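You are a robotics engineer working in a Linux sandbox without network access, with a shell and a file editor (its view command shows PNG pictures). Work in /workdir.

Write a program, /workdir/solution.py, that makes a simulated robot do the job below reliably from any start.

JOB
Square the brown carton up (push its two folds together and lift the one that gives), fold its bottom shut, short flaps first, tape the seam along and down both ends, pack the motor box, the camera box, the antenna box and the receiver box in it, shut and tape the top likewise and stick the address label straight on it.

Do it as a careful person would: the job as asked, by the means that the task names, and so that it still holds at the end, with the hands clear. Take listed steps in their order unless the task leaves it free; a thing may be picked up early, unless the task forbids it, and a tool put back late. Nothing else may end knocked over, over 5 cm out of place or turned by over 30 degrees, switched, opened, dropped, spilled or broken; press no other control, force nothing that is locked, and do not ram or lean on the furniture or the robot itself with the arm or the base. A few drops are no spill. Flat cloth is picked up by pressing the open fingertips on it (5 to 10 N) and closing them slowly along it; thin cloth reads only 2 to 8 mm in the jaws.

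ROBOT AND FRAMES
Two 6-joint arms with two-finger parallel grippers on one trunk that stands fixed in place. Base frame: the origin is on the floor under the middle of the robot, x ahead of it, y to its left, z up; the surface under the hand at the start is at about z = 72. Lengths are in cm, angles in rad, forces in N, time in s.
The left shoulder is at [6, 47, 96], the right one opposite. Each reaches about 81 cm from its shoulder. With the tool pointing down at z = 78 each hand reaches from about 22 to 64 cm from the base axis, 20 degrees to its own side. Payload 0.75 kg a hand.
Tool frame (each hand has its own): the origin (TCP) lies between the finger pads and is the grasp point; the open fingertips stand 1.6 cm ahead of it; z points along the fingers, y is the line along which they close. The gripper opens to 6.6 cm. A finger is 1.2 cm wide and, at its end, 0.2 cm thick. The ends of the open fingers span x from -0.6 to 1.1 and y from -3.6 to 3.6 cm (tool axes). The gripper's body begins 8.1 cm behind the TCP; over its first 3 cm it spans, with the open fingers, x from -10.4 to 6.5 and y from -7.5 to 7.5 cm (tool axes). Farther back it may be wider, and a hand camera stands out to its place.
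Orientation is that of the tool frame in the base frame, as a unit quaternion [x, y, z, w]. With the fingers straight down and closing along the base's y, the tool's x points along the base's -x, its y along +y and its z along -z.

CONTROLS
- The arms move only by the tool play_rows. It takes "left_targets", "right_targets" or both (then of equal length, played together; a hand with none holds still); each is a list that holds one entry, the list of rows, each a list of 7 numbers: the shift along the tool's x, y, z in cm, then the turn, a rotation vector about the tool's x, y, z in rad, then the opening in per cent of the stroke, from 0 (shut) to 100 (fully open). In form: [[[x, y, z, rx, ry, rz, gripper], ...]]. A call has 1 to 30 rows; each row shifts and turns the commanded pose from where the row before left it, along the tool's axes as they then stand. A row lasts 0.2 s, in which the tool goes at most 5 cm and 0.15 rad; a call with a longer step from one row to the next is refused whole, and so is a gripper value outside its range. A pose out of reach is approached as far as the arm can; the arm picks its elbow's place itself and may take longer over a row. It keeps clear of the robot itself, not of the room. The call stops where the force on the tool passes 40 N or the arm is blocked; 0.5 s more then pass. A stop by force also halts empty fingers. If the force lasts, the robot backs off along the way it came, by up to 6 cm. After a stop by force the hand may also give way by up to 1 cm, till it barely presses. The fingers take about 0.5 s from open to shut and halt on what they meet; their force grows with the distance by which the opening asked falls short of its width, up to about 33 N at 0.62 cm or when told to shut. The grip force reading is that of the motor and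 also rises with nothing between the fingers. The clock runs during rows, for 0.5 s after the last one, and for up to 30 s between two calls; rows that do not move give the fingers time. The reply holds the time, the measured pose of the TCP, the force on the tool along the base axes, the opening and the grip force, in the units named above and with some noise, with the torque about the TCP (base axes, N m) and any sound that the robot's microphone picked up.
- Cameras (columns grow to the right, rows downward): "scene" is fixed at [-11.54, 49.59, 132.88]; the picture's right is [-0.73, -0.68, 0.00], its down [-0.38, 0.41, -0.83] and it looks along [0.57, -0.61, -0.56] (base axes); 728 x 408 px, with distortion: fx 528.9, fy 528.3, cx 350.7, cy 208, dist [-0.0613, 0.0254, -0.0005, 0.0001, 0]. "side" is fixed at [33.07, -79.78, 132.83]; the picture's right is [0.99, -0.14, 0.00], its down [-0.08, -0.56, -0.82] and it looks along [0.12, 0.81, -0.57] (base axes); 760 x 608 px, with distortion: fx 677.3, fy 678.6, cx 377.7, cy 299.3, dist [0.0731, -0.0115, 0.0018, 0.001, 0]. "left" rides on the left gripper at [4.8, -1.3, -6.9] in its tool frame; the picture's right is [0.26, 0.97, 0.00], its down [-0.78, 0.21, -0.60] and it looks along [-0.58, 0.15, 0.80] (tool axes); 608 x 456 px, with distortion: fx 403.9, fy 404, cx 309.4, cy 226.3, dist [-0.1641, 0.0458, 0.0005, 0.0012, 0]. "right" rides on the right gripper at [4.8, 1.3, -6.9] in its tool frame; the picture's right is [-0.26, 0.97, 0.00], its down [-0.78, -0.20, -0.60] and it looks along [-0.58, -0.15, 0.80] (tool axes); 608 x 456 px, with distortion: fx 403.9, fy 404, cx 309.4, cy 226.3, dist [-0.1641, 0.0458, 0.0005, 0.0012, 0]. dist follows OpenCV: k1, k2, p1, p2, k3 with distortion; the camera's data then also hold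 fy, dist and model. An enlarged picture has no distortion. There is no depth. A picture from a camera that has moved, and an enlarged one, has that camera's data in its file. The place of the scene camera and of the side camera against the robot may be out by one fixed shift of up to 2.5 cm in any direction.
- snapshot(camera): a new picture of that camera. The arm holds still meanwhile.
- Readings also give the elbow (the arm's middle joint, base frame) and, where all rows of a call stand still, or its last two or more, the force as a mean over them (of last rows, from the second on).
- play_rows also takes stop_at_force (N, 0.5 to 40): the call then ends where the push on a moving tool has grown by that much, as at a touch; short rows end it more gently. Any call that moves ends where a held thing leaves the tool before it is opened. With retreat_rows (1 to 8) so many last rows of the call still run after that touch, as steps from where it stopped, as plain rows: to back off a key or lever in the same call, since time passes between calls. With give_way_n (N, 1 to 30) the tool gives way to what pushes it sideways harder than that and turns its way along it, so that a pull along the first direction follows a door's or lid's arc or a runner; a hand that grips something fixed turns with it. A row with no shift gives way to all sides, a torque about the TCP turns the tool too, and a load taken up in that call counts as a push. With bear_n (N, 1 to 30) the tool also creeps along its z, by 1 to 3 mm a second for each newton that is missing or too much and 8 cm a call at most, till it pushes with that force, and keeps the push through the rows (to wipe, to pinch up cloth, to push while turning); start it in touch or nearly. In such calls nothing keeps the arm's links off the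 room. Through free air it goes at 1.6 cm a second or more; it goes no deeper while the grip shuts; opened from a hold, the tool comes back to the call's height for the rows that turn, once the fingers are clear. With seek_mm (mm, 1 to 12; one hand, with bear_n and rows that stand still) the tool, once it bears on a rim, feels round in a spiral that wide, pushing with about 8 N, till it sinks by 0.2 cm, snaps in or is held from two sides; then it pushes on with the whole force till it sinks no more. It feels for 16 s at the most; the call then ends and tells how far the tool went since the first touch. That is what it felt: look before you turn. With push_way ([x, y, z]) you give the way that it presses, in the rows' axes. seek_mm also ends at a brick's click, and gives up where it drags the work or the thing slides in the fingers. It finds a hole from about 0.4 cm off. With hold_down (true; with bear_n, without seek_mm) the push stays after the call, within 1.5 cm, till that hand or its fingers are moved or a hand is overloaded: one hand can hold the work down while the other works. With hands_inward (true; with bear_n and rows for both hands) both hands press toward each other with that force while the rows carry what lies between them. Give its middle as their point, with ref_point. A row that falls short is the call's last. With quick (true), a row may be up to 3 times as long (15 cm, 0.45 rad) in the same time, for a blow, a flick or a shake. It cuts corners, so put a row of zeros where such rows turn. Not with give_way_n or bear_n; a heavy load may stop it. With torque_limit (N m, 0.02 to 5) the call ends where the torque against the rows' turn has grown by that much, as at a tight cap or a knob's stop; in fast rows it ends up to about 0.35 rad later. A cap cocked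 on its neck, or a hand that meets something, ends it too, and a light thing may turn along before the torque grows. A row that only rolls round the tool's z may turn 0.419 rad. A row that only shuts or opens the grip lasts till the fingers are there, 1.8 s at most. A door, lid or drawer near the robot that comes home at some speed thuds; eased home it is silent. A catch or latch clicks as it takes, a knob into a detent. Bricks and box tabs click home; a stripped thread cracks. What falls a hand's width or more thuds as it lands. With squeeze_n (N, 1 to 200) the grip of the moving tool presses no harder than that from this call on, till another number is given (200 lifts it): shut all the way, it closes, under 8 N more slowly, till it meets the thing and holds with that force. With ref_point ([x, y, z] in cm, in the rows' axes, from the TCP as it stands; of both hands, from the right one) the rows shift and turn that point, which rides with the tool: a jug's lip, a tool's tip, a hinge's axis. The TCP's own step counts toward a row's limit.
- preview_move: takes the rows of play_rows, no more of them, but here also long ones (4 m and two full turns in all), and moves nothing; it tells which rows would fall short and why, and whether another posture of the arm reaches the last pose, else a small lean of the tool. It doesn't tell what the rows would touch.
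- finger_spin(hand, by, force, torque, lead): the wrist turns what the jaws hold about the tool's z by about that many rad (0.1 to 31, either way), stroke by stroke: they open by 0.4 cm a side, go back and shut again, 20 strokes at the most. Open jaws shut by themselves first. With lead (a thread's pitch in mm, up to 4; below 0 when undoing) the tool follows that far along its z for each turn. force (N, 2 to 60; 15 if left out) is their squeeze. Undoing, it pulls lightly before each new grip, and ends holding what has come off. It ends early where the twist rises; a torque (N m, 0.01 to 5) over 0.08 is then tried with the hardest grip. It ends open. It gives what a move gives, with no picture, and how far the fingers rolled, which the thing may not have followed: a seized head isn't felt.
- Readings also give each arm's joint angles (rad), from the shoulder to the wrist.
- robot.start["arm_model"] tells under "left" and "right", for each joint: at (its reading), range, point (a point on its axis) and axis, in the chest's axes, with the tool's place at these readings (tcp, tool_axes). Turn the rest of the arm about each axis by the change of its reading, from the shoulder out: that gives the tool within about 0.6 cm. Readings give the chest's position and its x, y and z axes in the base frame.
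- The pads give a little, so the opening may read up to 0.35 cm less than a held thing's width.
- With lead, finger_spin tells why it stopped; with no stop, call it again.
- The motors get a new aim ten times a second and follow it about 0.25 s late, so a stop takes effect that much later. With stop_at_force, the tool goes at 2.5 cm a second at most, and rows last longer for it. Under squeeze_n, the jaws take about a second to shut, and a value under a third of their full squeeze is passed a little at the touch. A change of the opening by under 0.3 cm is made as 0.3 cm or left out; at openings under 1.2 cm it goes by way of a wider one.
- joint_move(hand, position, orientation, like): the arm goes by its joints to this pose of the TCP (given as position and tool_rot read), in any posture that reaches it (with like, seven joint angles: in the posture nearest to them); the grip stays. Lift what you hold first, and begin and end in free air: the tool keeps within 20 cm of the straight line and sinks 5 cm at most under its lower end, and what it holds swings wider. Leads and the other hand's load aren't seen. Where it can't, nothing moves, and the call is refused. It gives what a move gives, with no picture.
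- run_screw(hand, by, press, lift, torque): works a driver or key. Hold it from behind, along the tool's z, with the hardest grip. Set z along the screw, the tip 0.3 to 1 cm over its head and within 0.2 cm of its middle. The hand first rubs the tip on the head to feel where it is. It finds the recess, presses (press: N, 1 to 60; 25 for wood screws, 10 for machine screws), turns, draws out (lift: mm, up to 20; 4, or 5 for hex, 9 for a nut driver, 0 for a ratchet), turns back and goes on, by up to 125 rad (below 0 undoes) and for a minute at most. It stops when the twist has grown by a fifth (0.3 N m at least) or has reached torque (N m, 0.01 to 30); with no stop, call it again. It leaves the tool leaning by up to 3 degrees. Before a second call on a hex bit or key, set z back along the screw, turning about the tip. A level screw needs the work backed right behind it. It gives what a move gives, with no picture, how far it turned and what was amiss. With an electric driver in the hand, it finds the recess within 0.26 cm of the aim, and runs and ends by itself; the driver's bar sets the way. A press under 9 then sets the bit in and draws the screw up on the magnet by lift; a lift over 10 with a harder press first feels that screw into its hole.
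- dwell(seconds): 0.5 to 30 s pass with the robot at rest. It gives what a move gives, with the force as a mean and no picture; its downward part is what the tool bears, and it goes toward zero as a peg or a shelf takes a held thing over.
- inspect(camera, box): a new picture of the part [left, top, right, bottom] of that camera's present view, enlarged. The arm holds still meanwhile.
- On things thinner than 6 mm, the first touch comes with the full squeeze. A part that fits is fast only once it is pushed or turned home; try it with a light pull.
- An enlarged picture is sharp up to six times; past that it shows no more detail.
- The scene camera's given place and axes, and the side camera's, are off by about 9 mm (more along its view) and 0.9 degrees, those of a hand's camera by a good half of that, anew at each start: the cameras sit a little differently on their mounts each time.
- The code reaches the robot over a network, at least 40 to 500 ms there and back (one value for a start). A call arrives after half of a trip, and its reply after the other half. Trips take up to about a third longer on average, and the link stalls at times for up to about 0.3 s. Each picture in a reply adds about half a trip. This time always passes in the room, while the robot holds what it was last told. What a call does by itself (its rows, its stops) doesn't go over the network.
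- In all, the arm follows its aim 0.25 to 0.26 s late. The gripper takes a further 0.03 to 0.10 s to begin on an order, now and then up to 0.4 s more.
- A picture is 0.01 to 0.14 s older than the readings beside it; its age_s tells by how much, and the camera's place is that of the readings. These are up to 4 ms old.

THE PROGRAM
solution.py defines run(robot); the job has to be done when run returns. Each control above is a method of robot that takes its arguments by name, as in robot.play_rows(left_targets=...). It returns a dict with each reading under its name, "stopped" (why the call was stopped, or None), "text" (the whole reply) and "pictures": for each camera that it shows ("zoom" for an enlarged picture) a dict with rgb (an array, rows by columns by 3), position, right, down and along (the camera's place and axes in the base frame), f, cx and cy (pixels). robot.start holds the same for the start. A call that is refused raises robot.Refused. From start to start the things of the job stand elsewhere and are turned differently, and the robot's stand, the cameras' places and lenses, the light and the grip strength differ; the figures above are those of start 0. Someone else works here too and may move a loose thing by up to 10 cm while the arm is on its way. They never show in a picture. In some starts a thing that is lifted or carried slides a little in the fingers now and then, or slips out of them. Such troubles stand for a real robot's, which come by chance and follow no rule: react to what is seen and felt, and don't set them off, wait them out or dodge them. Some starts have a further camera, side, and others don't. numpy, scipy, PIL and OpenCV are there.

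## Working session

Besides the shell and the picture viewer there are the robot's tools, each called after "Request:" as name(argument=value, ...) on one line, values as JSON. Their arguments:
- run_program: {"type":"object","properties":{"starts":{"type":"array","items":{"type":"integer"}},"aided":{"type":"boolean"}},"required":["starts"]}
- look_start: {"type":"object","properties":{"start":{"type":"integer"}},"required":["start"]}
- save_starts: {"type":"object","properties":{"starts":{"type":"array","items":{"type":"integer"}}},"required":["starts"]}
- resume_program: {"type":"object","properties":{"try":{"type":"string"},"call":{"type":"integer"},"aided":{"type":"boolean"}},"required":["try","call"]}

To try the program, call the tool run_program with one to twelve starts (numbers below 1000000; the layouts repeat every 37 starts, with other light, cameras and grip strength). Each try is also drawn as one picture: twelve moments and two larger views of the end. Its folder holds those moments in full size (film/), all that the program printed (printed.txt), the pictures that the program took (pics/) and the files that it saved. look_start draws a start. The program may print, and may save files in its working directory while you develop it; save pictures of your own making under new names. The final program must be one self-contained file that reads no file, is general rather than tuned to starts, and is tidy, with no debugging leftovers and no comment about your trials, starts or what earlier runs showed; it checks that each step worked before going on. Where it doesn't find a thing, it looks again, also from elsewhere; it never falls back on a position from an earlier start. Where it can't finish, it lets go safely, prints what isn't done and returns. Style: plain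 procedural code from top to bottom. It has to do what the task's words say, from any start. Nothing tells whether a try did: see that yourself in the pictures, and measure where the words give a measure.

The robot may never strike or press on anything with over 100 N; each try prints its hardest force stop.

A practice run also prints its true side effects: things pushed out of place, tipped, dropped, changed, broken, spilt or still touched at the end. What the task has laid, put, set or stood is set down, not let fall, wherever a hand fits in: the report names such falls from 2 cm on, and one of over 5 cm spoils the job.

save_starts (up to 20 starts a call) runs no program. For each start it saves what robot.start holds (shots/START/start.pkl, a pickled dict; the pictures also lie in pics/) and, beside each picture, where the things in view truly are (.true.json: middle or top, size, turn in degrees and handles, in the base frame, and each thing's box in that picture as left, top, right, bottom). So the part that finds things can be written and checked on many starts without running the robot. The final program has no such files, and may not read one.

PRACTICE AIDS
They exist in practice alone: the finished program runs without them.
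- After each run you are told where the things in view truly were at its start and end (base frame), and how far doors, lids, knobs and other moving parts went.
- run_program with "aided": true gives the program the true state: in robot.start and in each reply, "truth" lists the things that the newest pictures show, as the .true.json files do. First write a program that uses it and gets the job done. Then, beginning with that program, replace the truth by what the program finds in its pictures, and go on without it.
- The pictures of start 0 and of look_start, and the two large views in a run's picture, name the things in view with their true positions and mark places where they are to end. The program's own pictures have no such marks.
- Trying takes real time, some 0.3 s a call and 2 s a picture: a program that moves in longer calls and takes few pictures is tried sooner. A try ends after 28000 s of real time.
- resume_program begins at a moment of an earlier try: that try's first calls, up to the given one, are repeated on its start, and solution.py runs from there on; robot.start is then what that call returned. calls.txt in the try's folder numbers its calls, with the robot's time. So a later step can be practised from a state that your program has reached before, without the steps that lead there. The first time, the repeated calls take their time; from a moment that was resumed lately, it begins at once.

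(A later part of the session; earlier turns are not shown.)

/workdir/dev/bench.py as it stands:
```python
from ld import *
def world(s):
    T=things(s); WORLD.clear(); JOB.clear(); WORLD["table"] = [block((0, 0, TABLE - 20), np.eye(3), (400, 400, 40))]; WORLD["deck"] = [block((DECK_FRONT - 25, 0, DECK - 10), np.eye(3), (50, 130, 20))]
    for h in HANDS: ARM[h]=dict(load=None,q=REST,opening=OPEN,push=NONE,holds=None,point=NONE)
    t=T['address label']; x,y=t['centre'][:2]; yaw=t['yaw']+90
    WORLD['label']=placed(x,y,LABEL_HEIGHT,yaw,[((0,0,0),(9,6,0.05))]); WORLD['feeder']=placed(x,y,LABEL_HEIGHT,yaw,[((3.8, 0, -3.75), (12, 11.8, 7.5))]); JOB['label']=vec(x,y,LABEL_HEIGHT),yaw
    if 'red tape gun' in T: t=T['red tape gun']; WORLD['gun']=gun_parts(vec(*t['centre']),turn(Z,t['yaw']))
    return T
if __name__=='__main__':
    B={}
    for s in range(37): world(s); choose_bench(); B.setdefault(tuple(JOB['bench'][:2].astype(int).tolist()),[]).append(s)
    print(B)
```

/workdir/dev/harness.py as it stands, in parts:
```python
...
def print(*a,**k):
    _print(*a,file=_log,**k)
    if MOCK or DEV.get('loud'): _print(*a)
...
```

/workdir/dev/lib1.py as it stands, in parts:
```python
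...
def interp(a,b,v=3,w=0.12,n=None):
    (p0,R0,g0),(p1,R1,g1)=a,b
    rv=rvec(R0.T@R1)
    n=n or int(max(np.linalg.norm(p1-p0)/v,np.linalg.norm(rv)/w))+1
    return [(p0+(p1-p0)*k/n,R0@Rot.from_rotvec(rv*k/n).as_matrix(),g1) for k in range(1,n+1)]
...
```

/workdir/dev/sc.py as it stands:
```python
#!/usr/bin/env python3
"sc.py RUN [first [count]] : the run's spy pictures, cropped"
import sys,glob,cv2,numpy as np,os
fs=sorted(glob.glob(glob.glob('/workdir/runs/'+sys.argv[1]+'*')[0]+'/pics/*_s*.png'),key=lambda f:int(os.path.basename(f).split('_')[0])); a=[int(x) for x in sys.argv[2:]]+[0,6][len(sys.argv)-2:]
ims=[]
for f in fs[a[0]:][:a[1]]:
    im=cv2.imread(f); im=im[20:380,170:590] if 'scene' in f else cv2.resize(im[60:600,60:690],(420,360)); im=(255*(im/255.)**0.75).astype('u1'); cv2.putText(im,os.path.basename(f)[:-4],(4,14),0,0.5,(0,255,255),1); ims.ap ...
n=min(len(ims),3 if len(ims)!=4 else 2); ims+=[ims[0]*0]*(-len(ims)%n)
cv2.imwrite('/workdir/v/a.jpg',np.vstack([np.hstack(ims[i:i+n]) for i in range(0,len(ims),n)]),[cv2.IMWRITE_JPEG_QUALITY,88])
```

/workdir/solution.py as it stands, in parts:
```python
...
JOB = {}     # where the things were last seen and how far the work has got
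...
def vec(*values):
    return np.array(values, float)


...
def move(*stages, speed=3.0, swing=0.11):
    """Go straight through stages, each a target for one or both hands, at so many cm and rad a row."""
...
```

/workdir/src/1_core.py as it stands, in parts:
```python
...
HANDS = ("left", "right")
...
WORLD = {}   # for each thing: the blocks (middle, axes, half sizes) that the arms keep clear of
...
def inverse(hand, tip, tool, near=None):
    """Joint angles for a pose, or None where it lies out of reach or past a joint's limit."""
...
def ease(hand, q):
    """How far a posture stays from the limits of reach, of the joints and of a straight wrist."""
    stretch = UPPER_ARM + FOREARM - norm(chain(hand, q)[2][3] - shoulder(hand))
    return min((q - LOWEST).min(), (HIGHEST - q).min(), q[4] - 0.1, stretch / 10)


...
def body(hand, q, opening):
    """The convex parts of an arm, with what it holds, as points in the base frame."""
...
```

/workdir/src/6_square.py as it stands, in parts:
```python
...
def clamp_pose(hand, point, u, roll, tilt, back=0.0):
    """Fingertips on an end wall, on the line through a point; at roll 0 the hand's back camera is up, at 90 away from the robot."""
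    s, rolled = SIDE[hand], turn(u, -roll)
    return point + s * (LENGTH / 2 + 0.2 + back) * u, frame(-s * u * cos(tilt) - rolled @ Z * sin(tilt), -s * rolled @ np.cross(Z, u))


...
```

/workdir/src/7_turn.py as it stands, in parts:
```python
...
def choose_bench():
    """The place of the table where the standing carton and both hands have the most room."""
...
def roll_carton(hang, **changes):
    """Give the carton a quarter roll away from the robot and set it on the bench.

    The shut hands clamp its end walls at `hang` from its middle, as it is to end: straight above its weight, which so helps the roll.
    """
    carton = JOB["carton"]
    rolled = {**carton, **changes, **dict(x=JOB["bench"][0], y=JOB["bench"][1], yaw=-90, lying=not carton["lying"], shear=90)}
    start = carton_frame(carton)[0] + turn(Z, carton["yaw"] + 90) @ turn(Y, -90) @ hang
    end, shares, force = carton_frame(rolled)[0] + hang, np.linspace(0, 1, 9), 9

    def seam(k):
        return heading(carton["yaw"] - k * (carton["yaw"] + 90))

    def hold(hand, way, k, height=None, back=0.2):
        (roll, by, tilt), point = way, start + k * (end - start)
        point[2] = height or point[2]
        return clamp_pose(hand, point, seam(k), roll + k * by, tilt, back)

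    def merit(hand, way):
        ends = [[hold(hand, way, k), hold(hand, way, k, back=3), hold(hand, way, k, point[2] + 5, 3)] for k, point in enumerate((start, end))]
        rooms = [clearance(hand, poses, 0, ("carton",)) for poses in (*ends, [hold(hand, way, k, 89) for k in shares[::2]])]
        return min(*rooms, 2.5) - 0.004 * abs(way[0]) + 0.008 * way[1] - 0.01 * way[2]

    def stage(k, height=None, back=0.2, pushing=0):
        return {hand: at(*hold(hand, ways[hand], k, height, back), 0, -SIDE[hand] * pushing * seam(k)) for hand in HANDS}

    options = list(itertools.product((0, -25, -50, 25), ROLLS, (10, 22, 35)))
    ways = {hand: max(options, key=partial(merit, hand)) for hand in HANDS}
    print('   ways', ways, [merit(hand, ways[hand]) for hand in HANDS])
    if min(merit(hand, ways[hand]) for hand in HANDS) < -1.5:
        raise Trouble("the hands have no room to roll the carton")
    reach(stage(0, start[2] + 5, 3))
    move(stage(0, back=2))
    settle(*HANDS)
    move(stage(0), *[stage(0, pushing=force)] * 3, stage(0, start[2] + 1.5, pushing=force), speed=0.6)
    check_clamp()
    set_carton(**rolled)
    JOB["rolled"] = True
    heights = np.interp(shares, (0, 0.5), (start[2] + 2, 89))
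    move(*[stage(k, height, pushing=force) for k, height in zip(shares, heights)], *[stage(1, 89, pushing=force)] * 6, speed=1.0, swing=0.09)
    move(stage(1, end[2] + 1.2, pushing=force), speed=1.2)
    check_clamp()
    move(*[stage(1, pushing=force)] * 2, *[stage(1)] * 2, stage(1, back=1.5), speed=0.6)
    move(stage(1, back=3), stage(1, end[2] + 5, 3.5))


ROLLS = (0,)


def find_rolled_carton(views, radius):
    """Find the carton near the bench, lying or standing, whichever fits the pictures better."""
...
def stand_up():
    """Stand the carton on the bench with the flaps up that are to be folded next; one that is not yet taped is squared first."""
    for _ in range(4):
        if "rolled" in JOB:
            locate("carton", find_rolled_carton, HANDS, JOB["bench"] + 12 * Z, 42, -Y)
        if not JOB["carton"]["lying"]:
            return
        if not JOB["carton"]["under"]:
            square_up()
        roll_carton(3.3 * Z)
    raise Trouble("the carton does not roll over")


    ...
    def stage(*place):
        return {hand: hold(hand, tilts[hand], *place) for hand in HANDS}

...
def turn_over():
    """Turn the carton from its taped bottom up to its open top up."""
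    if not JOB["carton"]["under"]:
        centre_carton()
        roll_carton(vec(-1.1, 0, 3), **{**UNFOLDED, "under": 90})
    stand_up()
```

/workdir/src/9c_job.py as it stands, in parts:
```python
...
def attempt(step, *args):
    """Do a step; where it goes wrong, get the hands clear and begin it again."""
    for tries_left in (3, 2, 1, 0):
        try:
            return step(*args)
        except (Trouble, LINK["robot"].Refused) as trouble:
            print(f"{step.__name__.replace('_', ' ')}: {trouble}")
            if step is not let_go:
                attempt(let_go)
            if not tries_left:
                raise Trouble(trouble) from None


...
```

Request:
resume_program(try="127_start11", call=349, aided=true)

```text
start 11: the program ran to its end; ended at 787 s after 119 calls; force stops 0; side effects: ct motor is still touched; ct camera is still touched; ct antenna is still touched; ct receiver is still touched; picture: runs/131_start11/film.png
truly, at the start (base frame, cm): brown carton middle [40.4, -14.9, 72.2], turned -78.0 degrees; motor box middle [29.4, 2.7, 74.0], turned 117.0 degrees; brown carton inside top [36.0, -15.8, 79.8], turned -78.0 degrees; camera box middle [43.8, 14.9, 73.8], turned -172.0 degrees; antenna box middle [42.1, 7.1, 73.4], turned 12.0 degrees; receiver box middle [40.8, 0.7, 73.2], turned 2.0 degrees; address label middle [55.0, 7.9, 79.5], turned -91.0 degrees; brown carton back bottom flap middle [34.8, -31.4, 73.1], turned to 0.0 degrees (shut 90.0, open 0.0); brown carton back wall middle [43.5, -29.6, 73.1], turned to 178.0 degrees (shut 90.0, open 0.0); brown carton right bottom flap middle [35.9, -34.8, 72.4], turned to -0.0 degrees (shut 90.0, open 0.0); brown carton front bottom flap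 middle [31.7, -16.7, 72.2], turned to 0.0 degrees (shut 90.0, open 0.0); brown carton right wall middle [44.2, -33.0, 72.4], turned to 2.0 degrees (shut 90.0, open 0.0); brown carton left bottom flap middle [31.4, -13.2, 72.8], turned to 0.0 degrees (shut 90.0, open 0.0); brown carton left wall middle [39.7, -11.5, 72.8], turned to 2.0 degrees (shut 90.0, open 0.0); brown carton back top flap middle [52.2, -27.7, 73.1], turned to 0.0 degrees (shut 90.0, open 0.0); brown carton right top flap middle [52.5, -31.2, 72.4], turned to -0.0 degrees (shut 90.0, open 0.0)
truly, at the end (base frame, cm): brown carton middle [30.2, -11.6, 77.2], turned 91.0 degrees; motor box middle [3.5, -4.7, 85.3], turned 90.0 degrees; camera box middle [3.9, 4.6, 85.1], turned 180.0 degrees; antenna box middle [13.8, 4.6, 84.7], turned 1.0 degrees; receiver box middle [13.4, -4.7, 84.5], turned 0.0 degrees; address label middle [55.0, 7.9, 79.5], turned -91.0 degrees; brown carton right top flap middle [37.6, 0.0, 85.7], turned to 0.2 degrees (shut 90.0, open 0.0); brown carton left top flap middle [38.1, -22.3, 85.7], turned to 0.2 degrees (shut 90.0, open 0.0); brown carton back top flap middle [45.6, -10.8, 86.1], turned to -0.6 degrees (shut 90.0, open 0.0); brown carton right wall middle [37.6, 0.0, 77.2], turned to 88.2 degrees (shut 90.0, open 0.0); brown carton front top flap middle [30.3, -11.6, 86.1], turned to 1.1 degrees (shut 90.0, open 0.0); brown carton left wall middle [38.1, -22.3, 77.2], turned to 88.2 degrees (shut 90.0, open 0.0); label feeder middle [58.8, 7.8, 75.7], turned -91.0 degrees; brown carton right bottom flap middle [37.8, -3.8, 72.6], turned to 91.0 degrees (shut 90.0, open 0.0); brown carton back wall middle [45.5, -10.8, 77.2], turned to 91.8 degrees (shut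 90.0, open 0.0); brown carton left bottom flap middle [37.9, -18.5, 72.7], turned to 91.3 degrees (shut 90.0, open 0.0)
truly, parts that move: brown carton back bottom flap turns from 90 (shut) to 0 (open) degrees: 0 at the start, 0 to 90.6 on the way, 90.2 at the end; brown carton back wall turns from 90 (shut) to 0 (open) degrees: 178 at the start, 91.8 to 178 on the way, 91.8 at the end; brown carton right bottom flap turns from 90 (shut) to 0 (open) degrees: -0 at the start, -0 to 98.5 on the way, 91 at the end; brown carton front bottom flap turns from 90 (shut) to 0 (open) degrees: 0 at the start, 0 to 90.5 on the way, 90.3 at the end; brown carton right wall turns from 90 (shut) to 0 (open) degrees: 2 at the start, 2 to 88.2 on the way, 88.2 at the end; brown carton left bottom flap turns from 90 (shut) to 0 (open) degrees: 0 at the start, 0 to 94.5 on the way, 91.3 at the end; brown carton left wall turns from 90 (shut) to 0 (open) degrees: 2 at the start, 2 to 88.2 on the way, 88.2 at the end; brown carton back top flap turns from 90 (shut) to 0 (open) degrees: 0 at the start, -0.9 to 0 on the way, -0.6 at the end
END turn_over1 t 786.8 calls 468 real 127
```

```bash
cd /workdir; W=200 dev/lg 131_start11 ways | head -60
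```

```text
ways {'left': (0, 0, 10), 'right': (0, 0, 10)} [2.4, 2.4]
film 356 [47.0, -11.1, 84.6] 90.0 90 S 88.2 l [36.5 2.6 83.4] e[-0. -0.1 -0.2] r [ 36.6 -24.3 83.8] e[0.5 0.2 0.3]
film 360 [47.0, -11.1, 84.6] 90.0 90 S 88.2 l [36.2 0.5 83.5] e[-0.3 -0.4 -0. ] r [ 36. -22.5 83.5] e[-0.1 0.2 -0.1]
film 362 [47.0, -11.2, 84.6] 91.0 90 S 88.2 l [36.1 0.4 83.6] e[-0.4 -0.5 0. ] r [ 36. -22.3 83.5] e[-0.1 0.3 -0.1]
film 364 [46.7, -11.2, 84.6] 90.0 83 S 88.2 l [35.8 0.3 84.7] e[-0.7 -0.6 -0.3] r [ 35.7 -22.3 84.7] e[-0.5 0.4 -0.4]
span 22.59796686699123
film 366 [45.8, -11.1, 82.6] 91.0 56 S 88.2 l [36.4 0.2 87.8] e[-0.6 -0.6 -0.3] r [ 36.4 -22.3 87.7] e[-0.4 0.4 -0.4]
film 368 [45.7, -11.1, 82.4] 92.0 49 S 88.2 l [36.9 0.2 88.6] e[-0.8 -0.6 -0.4] r [ 37.3 -22.4 88.7] e[-0.3 0.4 -0.3]
film 370 [45.9, -11.1, 82.5] 92.0 49 S 88.2 l [37. 0.2 88.7] e[-0.9 -0.6 -0.3] r [ 37.5 -22.4 88.9] e[-0.4 0.4 -0.1]
film 372 [45.9, -11.1, 82.5] 92.0 49 S 88.2 l [37. 0.1 88.7] e[-0.9 -0.6 -0.3] r [ 37.5 -22.4 88.9] e[-0.4 0.4 -0.1]
film 374 [44.8, -11.4, 78.3] 91.0 33 S 88.2 l [37.6 0.2 85.6] e[-0.3 -0.6 0.5] r [ 37.7 -22.5 85.3] e[-0.2 0.3 0.3]
film 376 [38.8, -11.5, 74.2] 91.0 3 S 88.2 l [37.3 0.2 84. ] e[-0.6 -0.6 -0. ] r [ 37.5 -22.5 84.2] e[-0.4 0.3 0.2]
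span 22.694450475015113
film 378 [38.8, -11.5, 72.9] 91.0 3 S 88.2 l [37.4 0.2 82.8] e[-0.5 -0.6 -0. ] r [ 37.4 -22.5 82.8] e[-0.5 0.3 0. ]
film 380 [38.8, -11.5, 72.2] 90.0 0 S 88.2 l [38. 0.5 82.9] e[ 0.1 -0.3 0. ] r [ 37.8 -22.6 82.8] e[-0.1 0.1 -0. ]
film 382 [38.8, -11.5, 72.2] 90.0 0 S 88.2 l [37.8 1.8 82.6] e[-0.1 -0.3 -0.3] r [ 37.7 -24. 82.6] e[-0.2 0.1 -0.2]
film 384 [38.8, -11.5, 72.2] 90.0 0 S 88.2 l [37.7 3.7 87.6] e[-0.2 -0.3 -0.2] r [ 37.8 -26.2 87.5] e[-0.1 -0.1 -0.3]
703.5 carton x 35.6 y -11.3 yaw -89.4 err [4.4 0.3 5. ] yaw 0.6 q=0.88
703.5 carton x 38.6 y -11.1 yaw -89.7 err [-0.2 0.4 -0. ] yaw 0.3 q=0.89
lying [(False, np.float32(18497.537)), (True, np.float32(19403.41))]
ways {'left': (0, 0, 10), 'right': (25, 0, 10)} [2.4, 2.3]
film 392 [38.8, -11.5, 72.2] 90.0 0 S 88.2 l [35. 2.1 79.8] e[-0.2 -0.3 -0. ] r [ 35.6 -24.8 80. ] e[ 0.3 -0.1 0.2]
film 395 [38.8, -11.5, 72.2] 90.0 0 S 88.2 l [35.2 0.7 79.7] e[-0. 0. -0.1] r [ 35.5 -22.7 79.8] e[ 0.1 0.2 -0. ]
film 397 [38.8, -11.3, 72.2] 90.0 0 S 88.2 l [34.9 0.3 79.7] e[-0.3 -0.4 -0.1] r [ 35.5 -22.4 79.8] e[ 0.1 0.5 -0. ]
film 399 [37.9, -11.3, 72.7] 90.0 5 S 88.2 l [34.9 0.3 80.5] e[-0.3 -0.3 -0.3] r [ 35.2 -22.3 80.7] e[-0.1 0.6 -0.1]
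film 401 [37.2, -11.3, 73.1] 89.0 9 S 88.2 l [34.9 0.3 81.1] e[-0.3 -0.3 -0.3] r [ 35.2 -22.3 81.3] e[-0.2 0.6 -0.1]
span 22.61798396857385
film 403 [36.9, -11.3, 76.0] 90.0 16 S 88.2 l [35.5 0.4 84.1] e[-0.4 -0.2 -0.4] r [ 35.9 -22.2 84.5] e[-0.1 0.7 -0.1]
film 405 [37.0, -11.3, 79.4] 90.0 20 S 88.2 l [36.3 0.4 87.5] e[-0.6 -0.3 -0.6] r [ 36.7 -22.2 88. ] e[-0.3 0.7 -0.1]
film 407 [38.5, -11.3, 80.6] 90.0 20 S 88.2 l [37.9 0.5 88.7] e[-0.7 -0.3 -0.3] r [ 38.2 -22.1 89.3] e[-0.3 0.7 0.3]
film 409 [39.0, -11.3, 80.6] 90.0 21 S 88.2 l [38.3 0.5 88.7] e[-0.7 -0.3 -0.3] r [ 38.7 -22.1 89.2] e[-0.3 0.7 0.2]
film 411 [39.0, -11.3, 80.6] 90.0 21 S 88.2 l [38.3 0.5 88.7] e[-0.7 -0.3 -0.3] r [ 38.7 -22.1 89.2] e[-0.3 0.7 0.2]
film 413 [39.2, -11.3, 76.5] 90.0 21 S 88.2 l [38.5 0.4 84.9] e[-0.5 -0.4 0. ] r [ 39. -22.2 85. ] e[-0. 0.6 0.2]
film 415 [39.8, -11.2, 73.7] 90.0 17 S 88.2 l [38.6 0.4 81.9] e[-0.4 -0.3 0.2] r [ 38.9 -22.3 81.9] e[-0.1 0.5 0.1]
span 22.707966975622746
film 417 [41.4, -11.2, 72.8] 90.0 6 S 88.2 l [38.6 0.4 80.6] e[-0.4 -0.3 0. ] r [ 39. -22.2 80.7] e[-0. 0.6 0.1]
film 419 [41.3, -11.1, 72.2] 90.0 0 S 88.2 l [39.2 0.9 80.5] e[ 0.2 0.1 -0.1] r [ 39.2 -22.5 80.6] e[0.2 0.3 0. ]
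film 421 [41.3, -11.1, 72.2] 90.0 0 S 88.2 l [39.1 2.2 80.2] e[ 0.1 0.1 -0.4] r [ 39.1 -23.7 80.8] e[0.1 0.4 0.2]
film 423 [41.3, -11.1, 72.2] 90.0 0 S 88.2 l [39. 4.1 85.2] e[-0. 0. -0.4] r [ 38.9 -25.7 85.3] e[-0.1 0.3 -0.3]
744.5 carton x 37.9 y -11.3 yaw -90.8 err [ 4.2 -0.3 5. ] yaw -0.8 q=0.88
744.5 carton x 41.3 y -10.8 yaw -90.7 err [-0. 0.3 -0. ] yaw -0.7 q=0.89
lying [(False, np.float32(19656.36)), (True, np.float32(20460.465))]
ways {'left': (0, 0, 10), 'right': (0, 0, 10)} [2.4, 2.4]
film 431 [41.3, -11.1, 72.2] 90.0 0 S 88.2 l [38.2 2.5 79.8] e[ 0.1 -0.2 0. ] r [ 38.2 -24. 80.2] e[0.4 0.3 0.3]
film 436 [41.3, -11.1, 72.2] 90.0 0 S 88.2 l [38. 1.3 79.6] e[-0.1 0.3 -0.2] r [ 37.7 -22.9 79.7] e[-0.1 -0.3 -0.2]
film 438 [41.3, -11.1, 72.2] 90.0 0 S 88.2 l [37.4 0.5 79.8] e[-0.7 -0.5 -0.1] r [ 37.4 -22.2 79.6] e[-0.4 0.4 -0.3]
film 440 [40.5, -11.2, 72.7] 90.0 5 S 88.2 l [37.1 0.5 80.5] e[-1. -0.5 -0.3] r [ 37.3 -22.2 80.5] e[-0.5 0.4 -0.3]
film 442 [40.0, -11.2, 73.0] 90.0 8 S 88.2 l [37.1 0.5 80.9] e[-1. -0.5 -0.4] r [ 37.3 -22.2 81.1] e[-0.5 0.4 -0.2]
span 22.71606156451103
film 444 [31.5, -11.2, 77.7] 91.0 67 S 88.2 l [37.3 0.5 84.1] e[-0.9 -0.5 -0.4] r [ 37.5 -22.2 84.1] e[-0.5 0.4 -0.4]
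film 446 [31.4, -11.2, 81.5] 91.0 69 S 88.2 l [37.5 0.3 87.8] e[-1. -0.6 -0.3] r [ 37.6 -22.2 87.6] e[-0.7 0.4 -0.5]
film 448 [31.8, -11.4, 82.2] 91.0 69 S 88.2 l [37.8 0.3 88.3] e[-1. -0.5 -0.7] r [ 38.2 -22.3 88.5] e[-0.7 0.4 -0.5]
film 450 [31.9, -11.5, 82.3] 91.0 69 S 88.2 l [37.9 0.2 88.4] e[-1.1 -0.5 -0.6] r [ 38.3 -22.4 88.6] e[-0.7 0.4 -0.4]
film 452 [32.0, -11.5, 82.3] 91.0 69 S 88.2 l [37.9 0.2 88.4] e[-1.1 -0.6 -0.6] r [ 38.4 -22.4 88.7] e[-0.6 0.4 -0.3]
film 454 [32.0, -11.5, 78.6] 92.0 69 S 88.2 l [37.8 0.2 84.8] e[-1.2 -0.6 -0.1] r [ 38.5 -22.4 84.8] e[-0.5 0.4 -0.1]
film 456 [30.6, -11.6, 77.2] 92.0 83 S 88.2 l [37.9 0.3 81.6] e[-1.1 -0.5 -0.1] r [ 38.6 -22.4 81.7] e[-0.4 0.4 -0. ]
span 22.68118307720985
film 458 [30.1, -11.6, 77.2] 92.0 90 S 88.2 l [38. 0.2 80.7] e[-1. -0.6 0.2] r [ 38.6 -22.4 80.8] e[-0.4 0.4 0.2]
film 460 [30.2, -11.6, 77.2] 91.0 90 S 88.2 l [39. 0.8 80.6] e[0. 0.1 0. ] r [ 39. -23.1 80.6] e[ 0. -0.3 0. ]
film 462 [30.2, -11.6, 77.2] 91.0 90 S 88.2 l [38.9 2.3 80.2] e[-0.1 0.2 -0.3] r [ 38.9 -24.3 80.5] e[-0.1 -0.2 -0.1]
```

```bash
cd /workdir; python3 - <<'P'
s=open('src/7_turn.py').read()
s=s.replace('''    The shut hands clamp its end walls at `hang` from its middle, as it is to end: straight above its weight, which so helps the roll.
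''','''    The shut hands clamp its end walls at `hang` from its middle, as it is to end: just above its centre of weight.
''')
s=s.replace("np.linspace(0, 1, 9), 9\n","np.linspace(0, 1, 9), 11 if rolled[\"under\"] else 8\n")
s=s.replace('''    heights = np.interp(shares, (0, 0.5), (start[2] + 2, 89))
    move(*[stage(k, height, pushing=force) for k, height in zip(shares, heights)], *[stage(1, 89, pushing=force)] * 6, speed=1.0, swing=0.09)
    move(stage(1, end[2] + 1.2, pushing=force), speed=1.2)
''','''    move(*[stage(k, 89, pushing=force) for k in shares], stage(1, end[2] + 1.2, pushing=force), speed=1.5, swing=0.1)
''')
s=s.replace("itertools.product((0, -25, -50, 25), ROLLS, (10, 22, 35))","itertools.product((-60, -45, -25, 0, 20), (92, 70), (4, 12, 22, 35))")
s=s.replace("- 0.004 * abs(way[0]) + 0.008 * way[1] - 0.01 * way[2]","- 0.003 * abs(way[0] + 30) + 0.04 * (way[1] - 92) - 0.02 * way[2]")
s=s.replace('''ROLLS = (0,)


''','')
s=s.replace("roll_carton(3.3 * Z)","roll_carton(Z * (1.9 if JOB[\"carton\"][\"under\"] else 0.6))").replace("vec(-1.1, 0, 3)","vec(-1.1, 0, 0.6)")
open('src/7_turn.py','w').write(s)
P
cat dev/t3.py; FILM="roll_carton:5" dev/r 127_start11/ck_turn_over1.pkl pack_box1; sed -i 's/for tries_left in (3, 2, 1, 0):/for tries_left in (0,):/' solution.py
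```

```text
from bench import *
import io,contextlib
import ld
def _r(t): raise StopIteration
ld.reach=_r
for s in range(37):
    world(s); choose_bench(); b=JOB['bench']; out=[]
    for st,a,ch in ((dict(lying=True),90,{}),(dict(lying=False,near=60,far=60,left=90,right=90),180,{**UNFOLDED,'under':90}),(dict(lying=True,under=90),90,{})):
        JOB.pop('carton',0); set_carton(**{**dict(x=b[0],y=b[1] if a==180 or 'under' in st else -18,yaw=-90,shear=90),**UNFOLDED,**st}); o=io.StringIO(); t=time.time()
        with contextlib.redirect_stdout(o):
            try: roll_carton(a,**ch)
            except (StopIteration,Trouble): pass
        out.append(re.sub(r"np.float64|'left': |'right': |ways| |(?<=\.\d)\d+",'',o.getvalue().strip()))
    print(s,b[:2],*out,'%.1f'%(time.time()-t))
15:25:48
```

Request:
resume_program(try="127_start11", call=349, aided=true)

```text
start 11: the program ran to its end; ended at 736 s after 63 calls; force stops 1, the hardest at 40 N; side effects: ct motor is still touched; ct camera is still touched; ct antenna is still touched; ct receiver is still touched; picture: runs/132_start11/film.png
truly, at the start (base frame, cm): brown carton middle [40.4, -14.9, 72.2], turned -78.0 degrees; motor box middle [29.4, 2.7, 74.0], turned 117.0 degrees; brown carton inside top [36.0, -15.8, 79.8], turned -78.0 degrees; camera box middle [43.8, 14.9, 73.8], turned -172.0 degrees; antenna box middle [42.1, 7.1, 73.4], turned 12.0 degrees; receiver box middle [40.8, 0.7, 73.2], turned 2.0 degrees; address label middle [55.0, 7.9, 79.5], turned -91.0 degrees; brown carton back bottom flap middle [34.8, -31.4, 73.1], turned to 0.0 degrees (shut 90.0, open 0.0); brown carton back wall middle [43.5, -29.6, 73.1], turned to 178.0 degrees (shut 90.0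, open 0.0); brown carton right bottom flap middle [35.9, -34.8, 72.4], turned to -0.0 degrees (shut 90.0, open 0.0); brown carton front bottom flap middle [31.7, -16.7, 72.2], turned to 0.0 degrees (shut 90.0, open 0.0); brown carton right wall middle [44.2, -33.0, 72.4], turned to 2.0 degrees (shut 90.0, open 0.0); brown carton left bottom flap middle [31.4, -13.2, 72.8], turned to 0.0 degrees (shut 90.0, open 0.0); brown carton left wall middle [39.7, -11.5, 72.8], turned to 2.0 degrees (shut 90.0, open 0.0); brown carton back top flap middle [52.2, -27.7, 73.1], turned to 0.0 degrees (shut 90.0, open 0.0); brown carton right top flap middle [52.5, -31.2, 72.4], turned to -0.0 degrees (shut 90.0, open 0.0)
truly, at the end (base frame, cm): brown carton middle [38.5, -11.9, 72.2], turned 94.0 degrees; motor box middle [3.5, -4.7, 85.3], turned 90.0 degrees; camera box middle [3.9, 4.6, 85.1], turned 180.0 degrees; antenna box middle [13.8, 4.6, 84.7], turned 1.0 degrees; receiver box middle [13.4, -4.7, 84.5], turned 0.0 degrees; address label middle [55.0, 7.9, 79.5], turned -91.0 degrees; brown carton left wall middle [39.2, -22.8, 79.9], turned to 88.2 degrees (shut 90.0, open 0.0); brown carton right wall middle [37.7, -0.5, 79.9], turned to 88.2 degrees (shut 90.0, open 0.0); brown carton left bottom flap middle [43.4, -18.7, 79.7], turned to 92.8 degrees (shut 90.0, open 0.0); brown carton right bottom flap middle [42.5, -4.0, 80.0], turned to 92.4 degrees (shut 90.0, open 0.0); brown carton back wall middle [38.4, -11.4, 87.5], turned to 91.8 degrees (shut 90.0, open 0.0); brown carton back bottom flap middle [43.5, -11.1, 83.7], turned to 90.3 degrees (shut 90.0, open 0.0); brown carton left top flap middle [30.7, -23.4, 79.9], turned to 0.0 degrees (shut 90.0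, open 0.0); brown carton right top flap middle [29.2, -1.0, 79.8], turned to -0.0 degrees (shut 90.0, open 0.0); brown carton back top flap middle [29.6, -12.0, 87.6], turned to -0.8 degrees (shut 90.0, open 0.0); brown carton front bottom flap middle [43.5, -11.5, 76.0], turned to 90.4 degrees (shut 90.0, open 0.0)
truly, parts that move: brown carton back bottom flap turns from 90 (shut) to 0 (open) degrees: 0 at the start, 0 to 90.6 on the way, 90.3 at the end; brown carton back wall turns from 90 (shut) to 0 (open) degrees: 178 at the start, 91.8 to 178 on the way, 91.8 at the end; brown carton right bottom flap turns from 90 (shut) to 0 (open) degrees: -0 at the start, -0 to 98.5 on the way, 92.4 at the end; brown carton front bottom flap turns from 90 (shut) to 0 (open) degrees: 0 at the start, 0 to 90.5 on the way, 90.4 at the end; brown carton right wall turns from 90 (shut) to 0 (open) degrees: 2 at the start, 2 to 88.2 on the way, 88.2 at the end; brown carton left bottom flap turns from 90 (shut) to 0 (open) degrees: 0 at the start, 0 to 94.5 on the way, 92.8 at the end; brown carton left wall turns from 90 (shut) to 0 (open) degrees: 2 at the start, 2 to 88.2 on the way, 88.2 at the end; brown carton back top flap turns from 90 (shut) to 0 (open) degrees: 0 at the start, -0.9 to 0 on the way, -0.8 at the end
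END turn_over1 t 735.8 calls 412 real 74 
 turn_over1@408 stand_up>g>roll_carton: stopped in row 5 (right hand): the force on the tool passed
```

```bash
cd /workdir; W=70 dev/lg 132_start11 ways | head -60
```

```text
ways {'left': (0, 70, 4), 'right': (0, 92, 4)} [1.4500000000000002, 2.
film 356 [47.0, -11.1, 84.6] 90.0 90 S 88.2 l [38.9 2.6 83.5] e[-0.1 -
film 359 [46.9, -11.2, 84.6] 90.0 90 S 88.2 l [38.5 0.3 83.4] e[-0.5 -
film 361 [47.0, -11.2, 84.7] 91.0 90 S 88.2 l [38.5 0.2 83.4] e[-0.4 -
film 363 [46.8, -11.2, 85.9] 91.0 90 S 88.2 l [38.3 0.2 84.6] e[-0.6 -
span 22.54912344124151
film 365 [46.7, -11.1, 88.7] 91.0 82 S 88.2 l [38. 0.2 88.8] e[-0.8 -0
film 367 [46.0, -11.0, 86.1] 92.0 63 S 88.2 l [37.8 0.3 88.7] e[-0.8 -
film 369 [44.4, -11.0, 83.7] 92.0 44 S 88.2 l [37.6 0.2 89. ] e[-0.8 -
film 371 [42.0, -11.0, 81.8] 91.0 25 S 88.2 l [37.5 0.2 89.1] e[-0.8 -
film 373 [39.3, -11.0, 80.8] 91.0 7 S 88.2 l [37.4 0.2 89.2] e[-0.6 -0
film 375 [37.9, -11.1, 76.2] 92.0 2 S 88.2 l [37. 0.2 84.7] e[-0.9 -0.
film 377 [38.1, -11.2, 73.3] 91.0 2 S 88.2 l [37.3 0.1 81.7] e[-0.6 -0
span 22.58150175741525
film 379 [38.5, -11.3, 72.3] 91.0 1 S 88.2 l [37.4 0.1 80.6] e[-0.5 -0
film 381 [38.5, -11.4, 72.2] 91.0 0 S 88.2 l [38. 0.8 80.5] e[ 0.1 -0.
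film 383 [38.5, -11.4, 72.2] 91.0 0 S 88.2 l [37.8 1.8 80.2] e[-0.1 -0
film 385 [38.5, -11.4, 72.2] 91.0 0 S 88.2 l [37.7 3.7 85.2] e[-0.2 -0
705.0 carton x 35.4 y -11.6 yaw -89.5 err [ 4.6 -0.1 5. ] yaw -0.5 q=0
705.0 carton x 38.3 y -11.1 yaw -89.3 err [-0.2 0.3 -0. ] yaw -0.3 q=0
lying [(False, np.float32(18544.434)), (True, np.float32(19521.312))]
ways {'left': (0, 70, 35), 'right': (0, 70, 35)} [np.float64(-1.030621
film 392 [38.5, -11.4, 72.2] 91.0 0 S 88.2 l [36.1 2.5 79.9] e[-0.2 -0
film 395 [38.5, -11.2, 72.2] 91.0 0 S 88.2 l [35.9 0.4 79.9] e[-0.4 -0
film 397 [38.4, -11.2, 72.2] 92.0 0 S 88.2 l [36.1 0.4 79.8] e[-0.2 -0
film 399 [38.4, -11.2, 72.2] 92.0 0 S 88.2 l [36.2 0.3 81. ] e[-0.1 -0
span 22.767093687926437
film 401 [38.0, -11.4, 72.2] 92.0 0 S 88.2 l [35. -0.4 87.9] e[-1.3 -1
film 403 [37.8, -11.6, 72.2] 93.0 0 S 88.2 l [34.9 -1.4 89.8] e[-2.1 -
film 405 [37.8, -11.6, 72.2] 93.0 0 S 88.2 l [35.7 -1.5 89.8] e[-2.1 -
film 407 [37.8, -11.6, 72.2] 93.0 0 S 88.2 l [36.5 -1.7 89.7] e[-2.1 -
730.2 STOP stopped in row 5 (right hand): the force on the tool passed
TROUBLE 730.2 call 408 turn_over:1519 > stand_up:1439 > g:2248 > roll_
turn over: stopped in row 5 (right hand): the force on the tool passed
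carton [38.5, -11.9, 72.2] 94.0 0 Bt=-0.8 Ft~1.2 Lt=0 Rt=-0
Stopped, because stopped in row 5 (right hand): the force on the tool 
CHECKPOINT end call 412 t=735.8 real=74
```

```bash
cd /workdir; W=170 dev/lg 132_start11 "film 392" | head -8; cd dev; python3 sc.py 132_start11 15 6
```

```text
film 392 [38.5, -11.4, 72.2] 91.0 0 S 88.2 l [36.1 2.5 79.9] e[-0.2 -0. 0. ] r [ 36.9 -24.8 80. ] e[ 0.2 -0.2 0.1]
film 395 [38.5, -11.2, 72.2] 91.0 0 S 88.2 l [35.9 0.4 79.9] e[-0.4 -0.3 0.1] r [ 36.7 -22.4 79.9] e[0.1 0.4 0. ]
film 397 [38.4, -11.2, 72.2] 92.0 0 S 88.2 l [36.1 0.4 79.8] e[-0.2 -0.2 -0. ] r [ 37. -22.4 80. ] e[0.4 0.4 0.1]
film 399 [38.4, -11.2, 72.2] 92.0 0 S 88.2 l [36.2 0.3 81. ] e[-0.1 -0.3 -0.3] r [ 36.8 -22.4 81.6] e[0.2 0.4 0.2]
span 22.767093687926437
film 401 [38.0, -11.4, 72.2] 92.0 0 S 88.2 l [35. -0.4 87.9] e[-1.3 -1.1 0.2] r [ 36.1 -21.4 88.2] e[-0.5 1.5 0.5]
film 403 [37.8, -11.6, 72.2] 93.0 0 S 88.2 l [34.9 -1.4 89.8] e[-2.1 -2.1 0.8] r [ 36.3 -20.6 89.9] e[-0.9 2.3 0.9]
film 405 [37.8, -11.6, 72.2] 93.0 0 S 88.2 l [35.7 -1.5 89.8] e[-2.1 -2.2 0.8] r [ 37.2 -20.3 89.9] e[-0.7 2.5 0.9]
```

View /workdir/v/a.jpg

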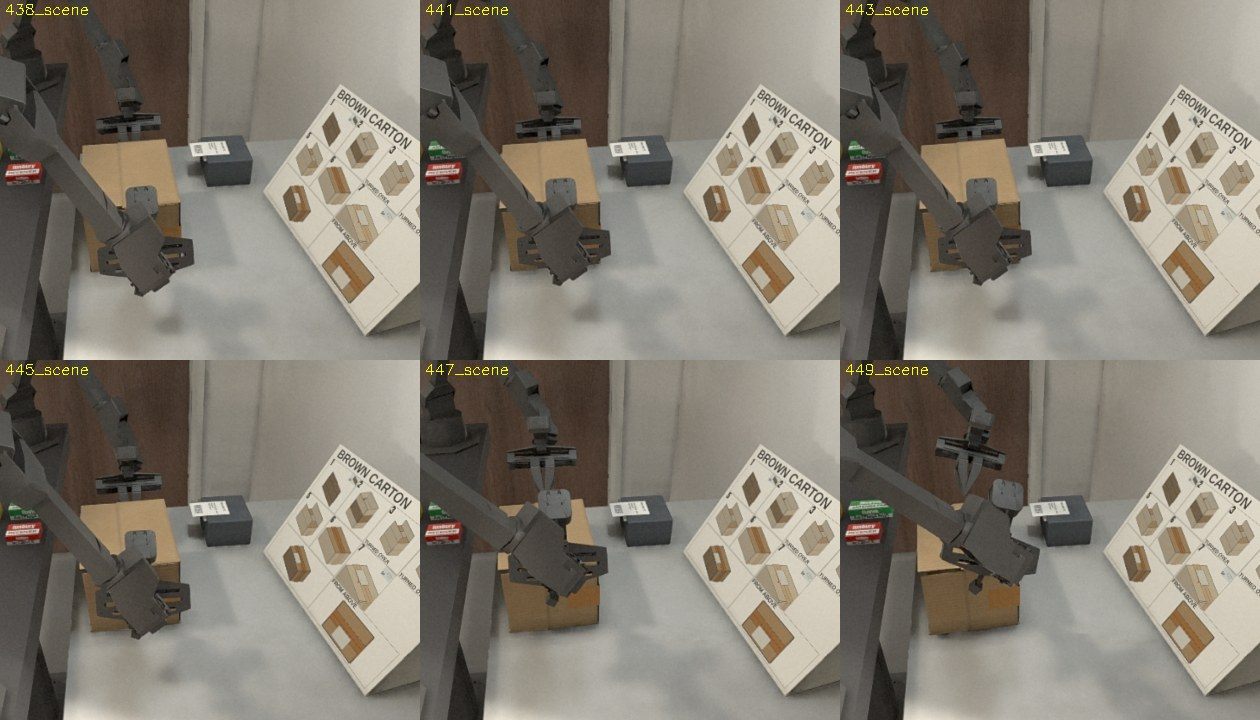

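```bash
cd /workdir/dev; cat > t4.py <<'P'
from bench import *
world(11); choose_bench(); b=JOB['bench']; print(b)
for n in list(WORLD):
    if n not in('table','deck'): del WORLD[n]
for hand in HANDS:
  for z in (79.15,89):
    for tilt in (-25,-12,4,12):
        out=''
        for roll in range(-120,271,15):
            p=clamp_pose(hand,vec(b[0],b[1],z),-Y,roll,tilt); q=inverse(hand,*p)
            out+='   x' if q is None else '   e' if ease(hand,q)<0.06 else '%4d'%(10*min(9,min(part[:,2].min() for part in body(hand,q,0)[2:])-72))
        print(hand[0],'%5.1f %3d'%(z,tilt),out)
print('           ',''.join('%4d'%r for r in range(-120,271,15)))
for roll in (-60,-45,-30,0,45,90): print(roll,inverse('right',*clamp_pose('right',vec(b[0],b[1],80),-Y,roll,4)),inverse('left',*clamp_pose('left',vec(b[0],b[1],80),-Y,roll,4)))
P
python3 t4.py
```

```text
[ 39. -11.  72.]
l  79.2 -25   17   4   x   x   x   x   x   x   x   x   x   x -27 -18  -3   4  17  10   5   4   8   4   5  10  17   4   x
l  79.2 -12    4  -1  -3 -12 -15   e   x   x   e -10  -4 -12 -15 -12  -3  -1   4 -11 -22 -25 -23 -25 -22 -11   4  -1  -3
l  79.2   4  -13  -8  -3  -4   0   8   8   x  12  15  21   8   0  -4  -3  -8 -13 -37 -53 -60 -59 -60 -53 -37 -13  -8  -3
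l  79.2  12  -23 -12  -3  -1   6  18  19   x  26  28  32  18   6  -1  -3 -12 -23   e   x   x   e -79 -69 -50 -23 -12  -3
l  89.0 -25   90  90  90  79  70  67   x  50  54  50  55  67  70  79  90  90  90  90  90  90  90  90  90  90  90  90  90
l  89.0 -12   90  90  90  86  82  85   x  80  84  87  90  85  82  86  90  90  90  86  76  72  75  72  76  86  90  90  90
l  89.0   4   84  90  90  90  90  90   x  90  90  90  90  90  90  90  90  90  84  61  45  37  39  37  45  61  84  90  90
l  89.0  12   75  86  90  90  90  90   x  90  90  90  90  90  90  90  90  86  75  47  28  19  20  19  28  47  75  86  90
r  79.2 -25   17   4  -3 -18   e   x   x   x   x   x   x -31 -27 -18  -3   4  17  10   5   4   8   4   5  10  17   4  -3
r  79.2 -12    4  -1  -3 -12 -15 -12 -15   x   x -10  -4 -12 -15 -12  -3  -1   4 -11 -22 -25 -23 -25 -22 -11   4  -1  -3
r  79.2   4  -13  -8  -3  -4   0   8   8   x  12  15  21   8   0  -4  -3  -8 -13 -37 -53 -60 -59 -60 -53 -37 -13  -8  -3
r  79.2  12  -23 -12  -3  -1   6  18  19   x  26  28  32  18   6  -1  -3 -12 -23 -50 -69 -79 -78 -79 -69 -50 -23 -12  -3
r  89.0 -25   90  90  90  79  70  67  55   x  54  50  55  67  70  79  90  90  90  90  90  90  90  90  90  90  90  90  90
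r  89.0 -12   90  90  90  86  82  85  83   x  84  87  90  85  82  86  90  90  90  86  76  72  75  72  76  86  90  90  90
r  89.0   4   84  90  90  90  90  90   e   x  90  90  90  90  90  90  90  90  84  61  45  37  39  37  45  61  84  90  90
r  89.0  12   75  86  90  90  90  90   x  90  90  90  90  90  90  90  90  86  75  47  28  19  20  19  28  47  75  86  90
            -120-105 -90 -75 -60 -45 -30 -15   0  15  30  45  60  75  90 105 120 135 150 165 180 195 210 225 240 255 270
-60 [0.09 0.89 2.09 1.72 1.51 2.25] [0.67 0.97 1.75 2.24 1.26 2.42]
-45 [0.09 0.88 2.09 1.7  1.5  2.53] [0.66 0.96 1.75 2.22 1.25 2.69]
-30 [0.09 0.87 2.08 1.68 1.49 2.8 ] [0.66 0.96 1.74 2.19 1.24 2.97]
0 [ 0.09  0.87  2.06  1.64  1.48 -2.93] [ 0.65  0.96  1.72  2.14  1.23 -2.76]
45 [ 0.09  0.89  2.01  1.59  1.51 -2.12] [ 0.63  0.98  1.68  2.08  1.27 -1.94]
90 [ 0.08  0.93  1.98  1.58  1.57 -1.33] [ 0.63  1.02  1.64  2.07  1.32 -1.15]
```

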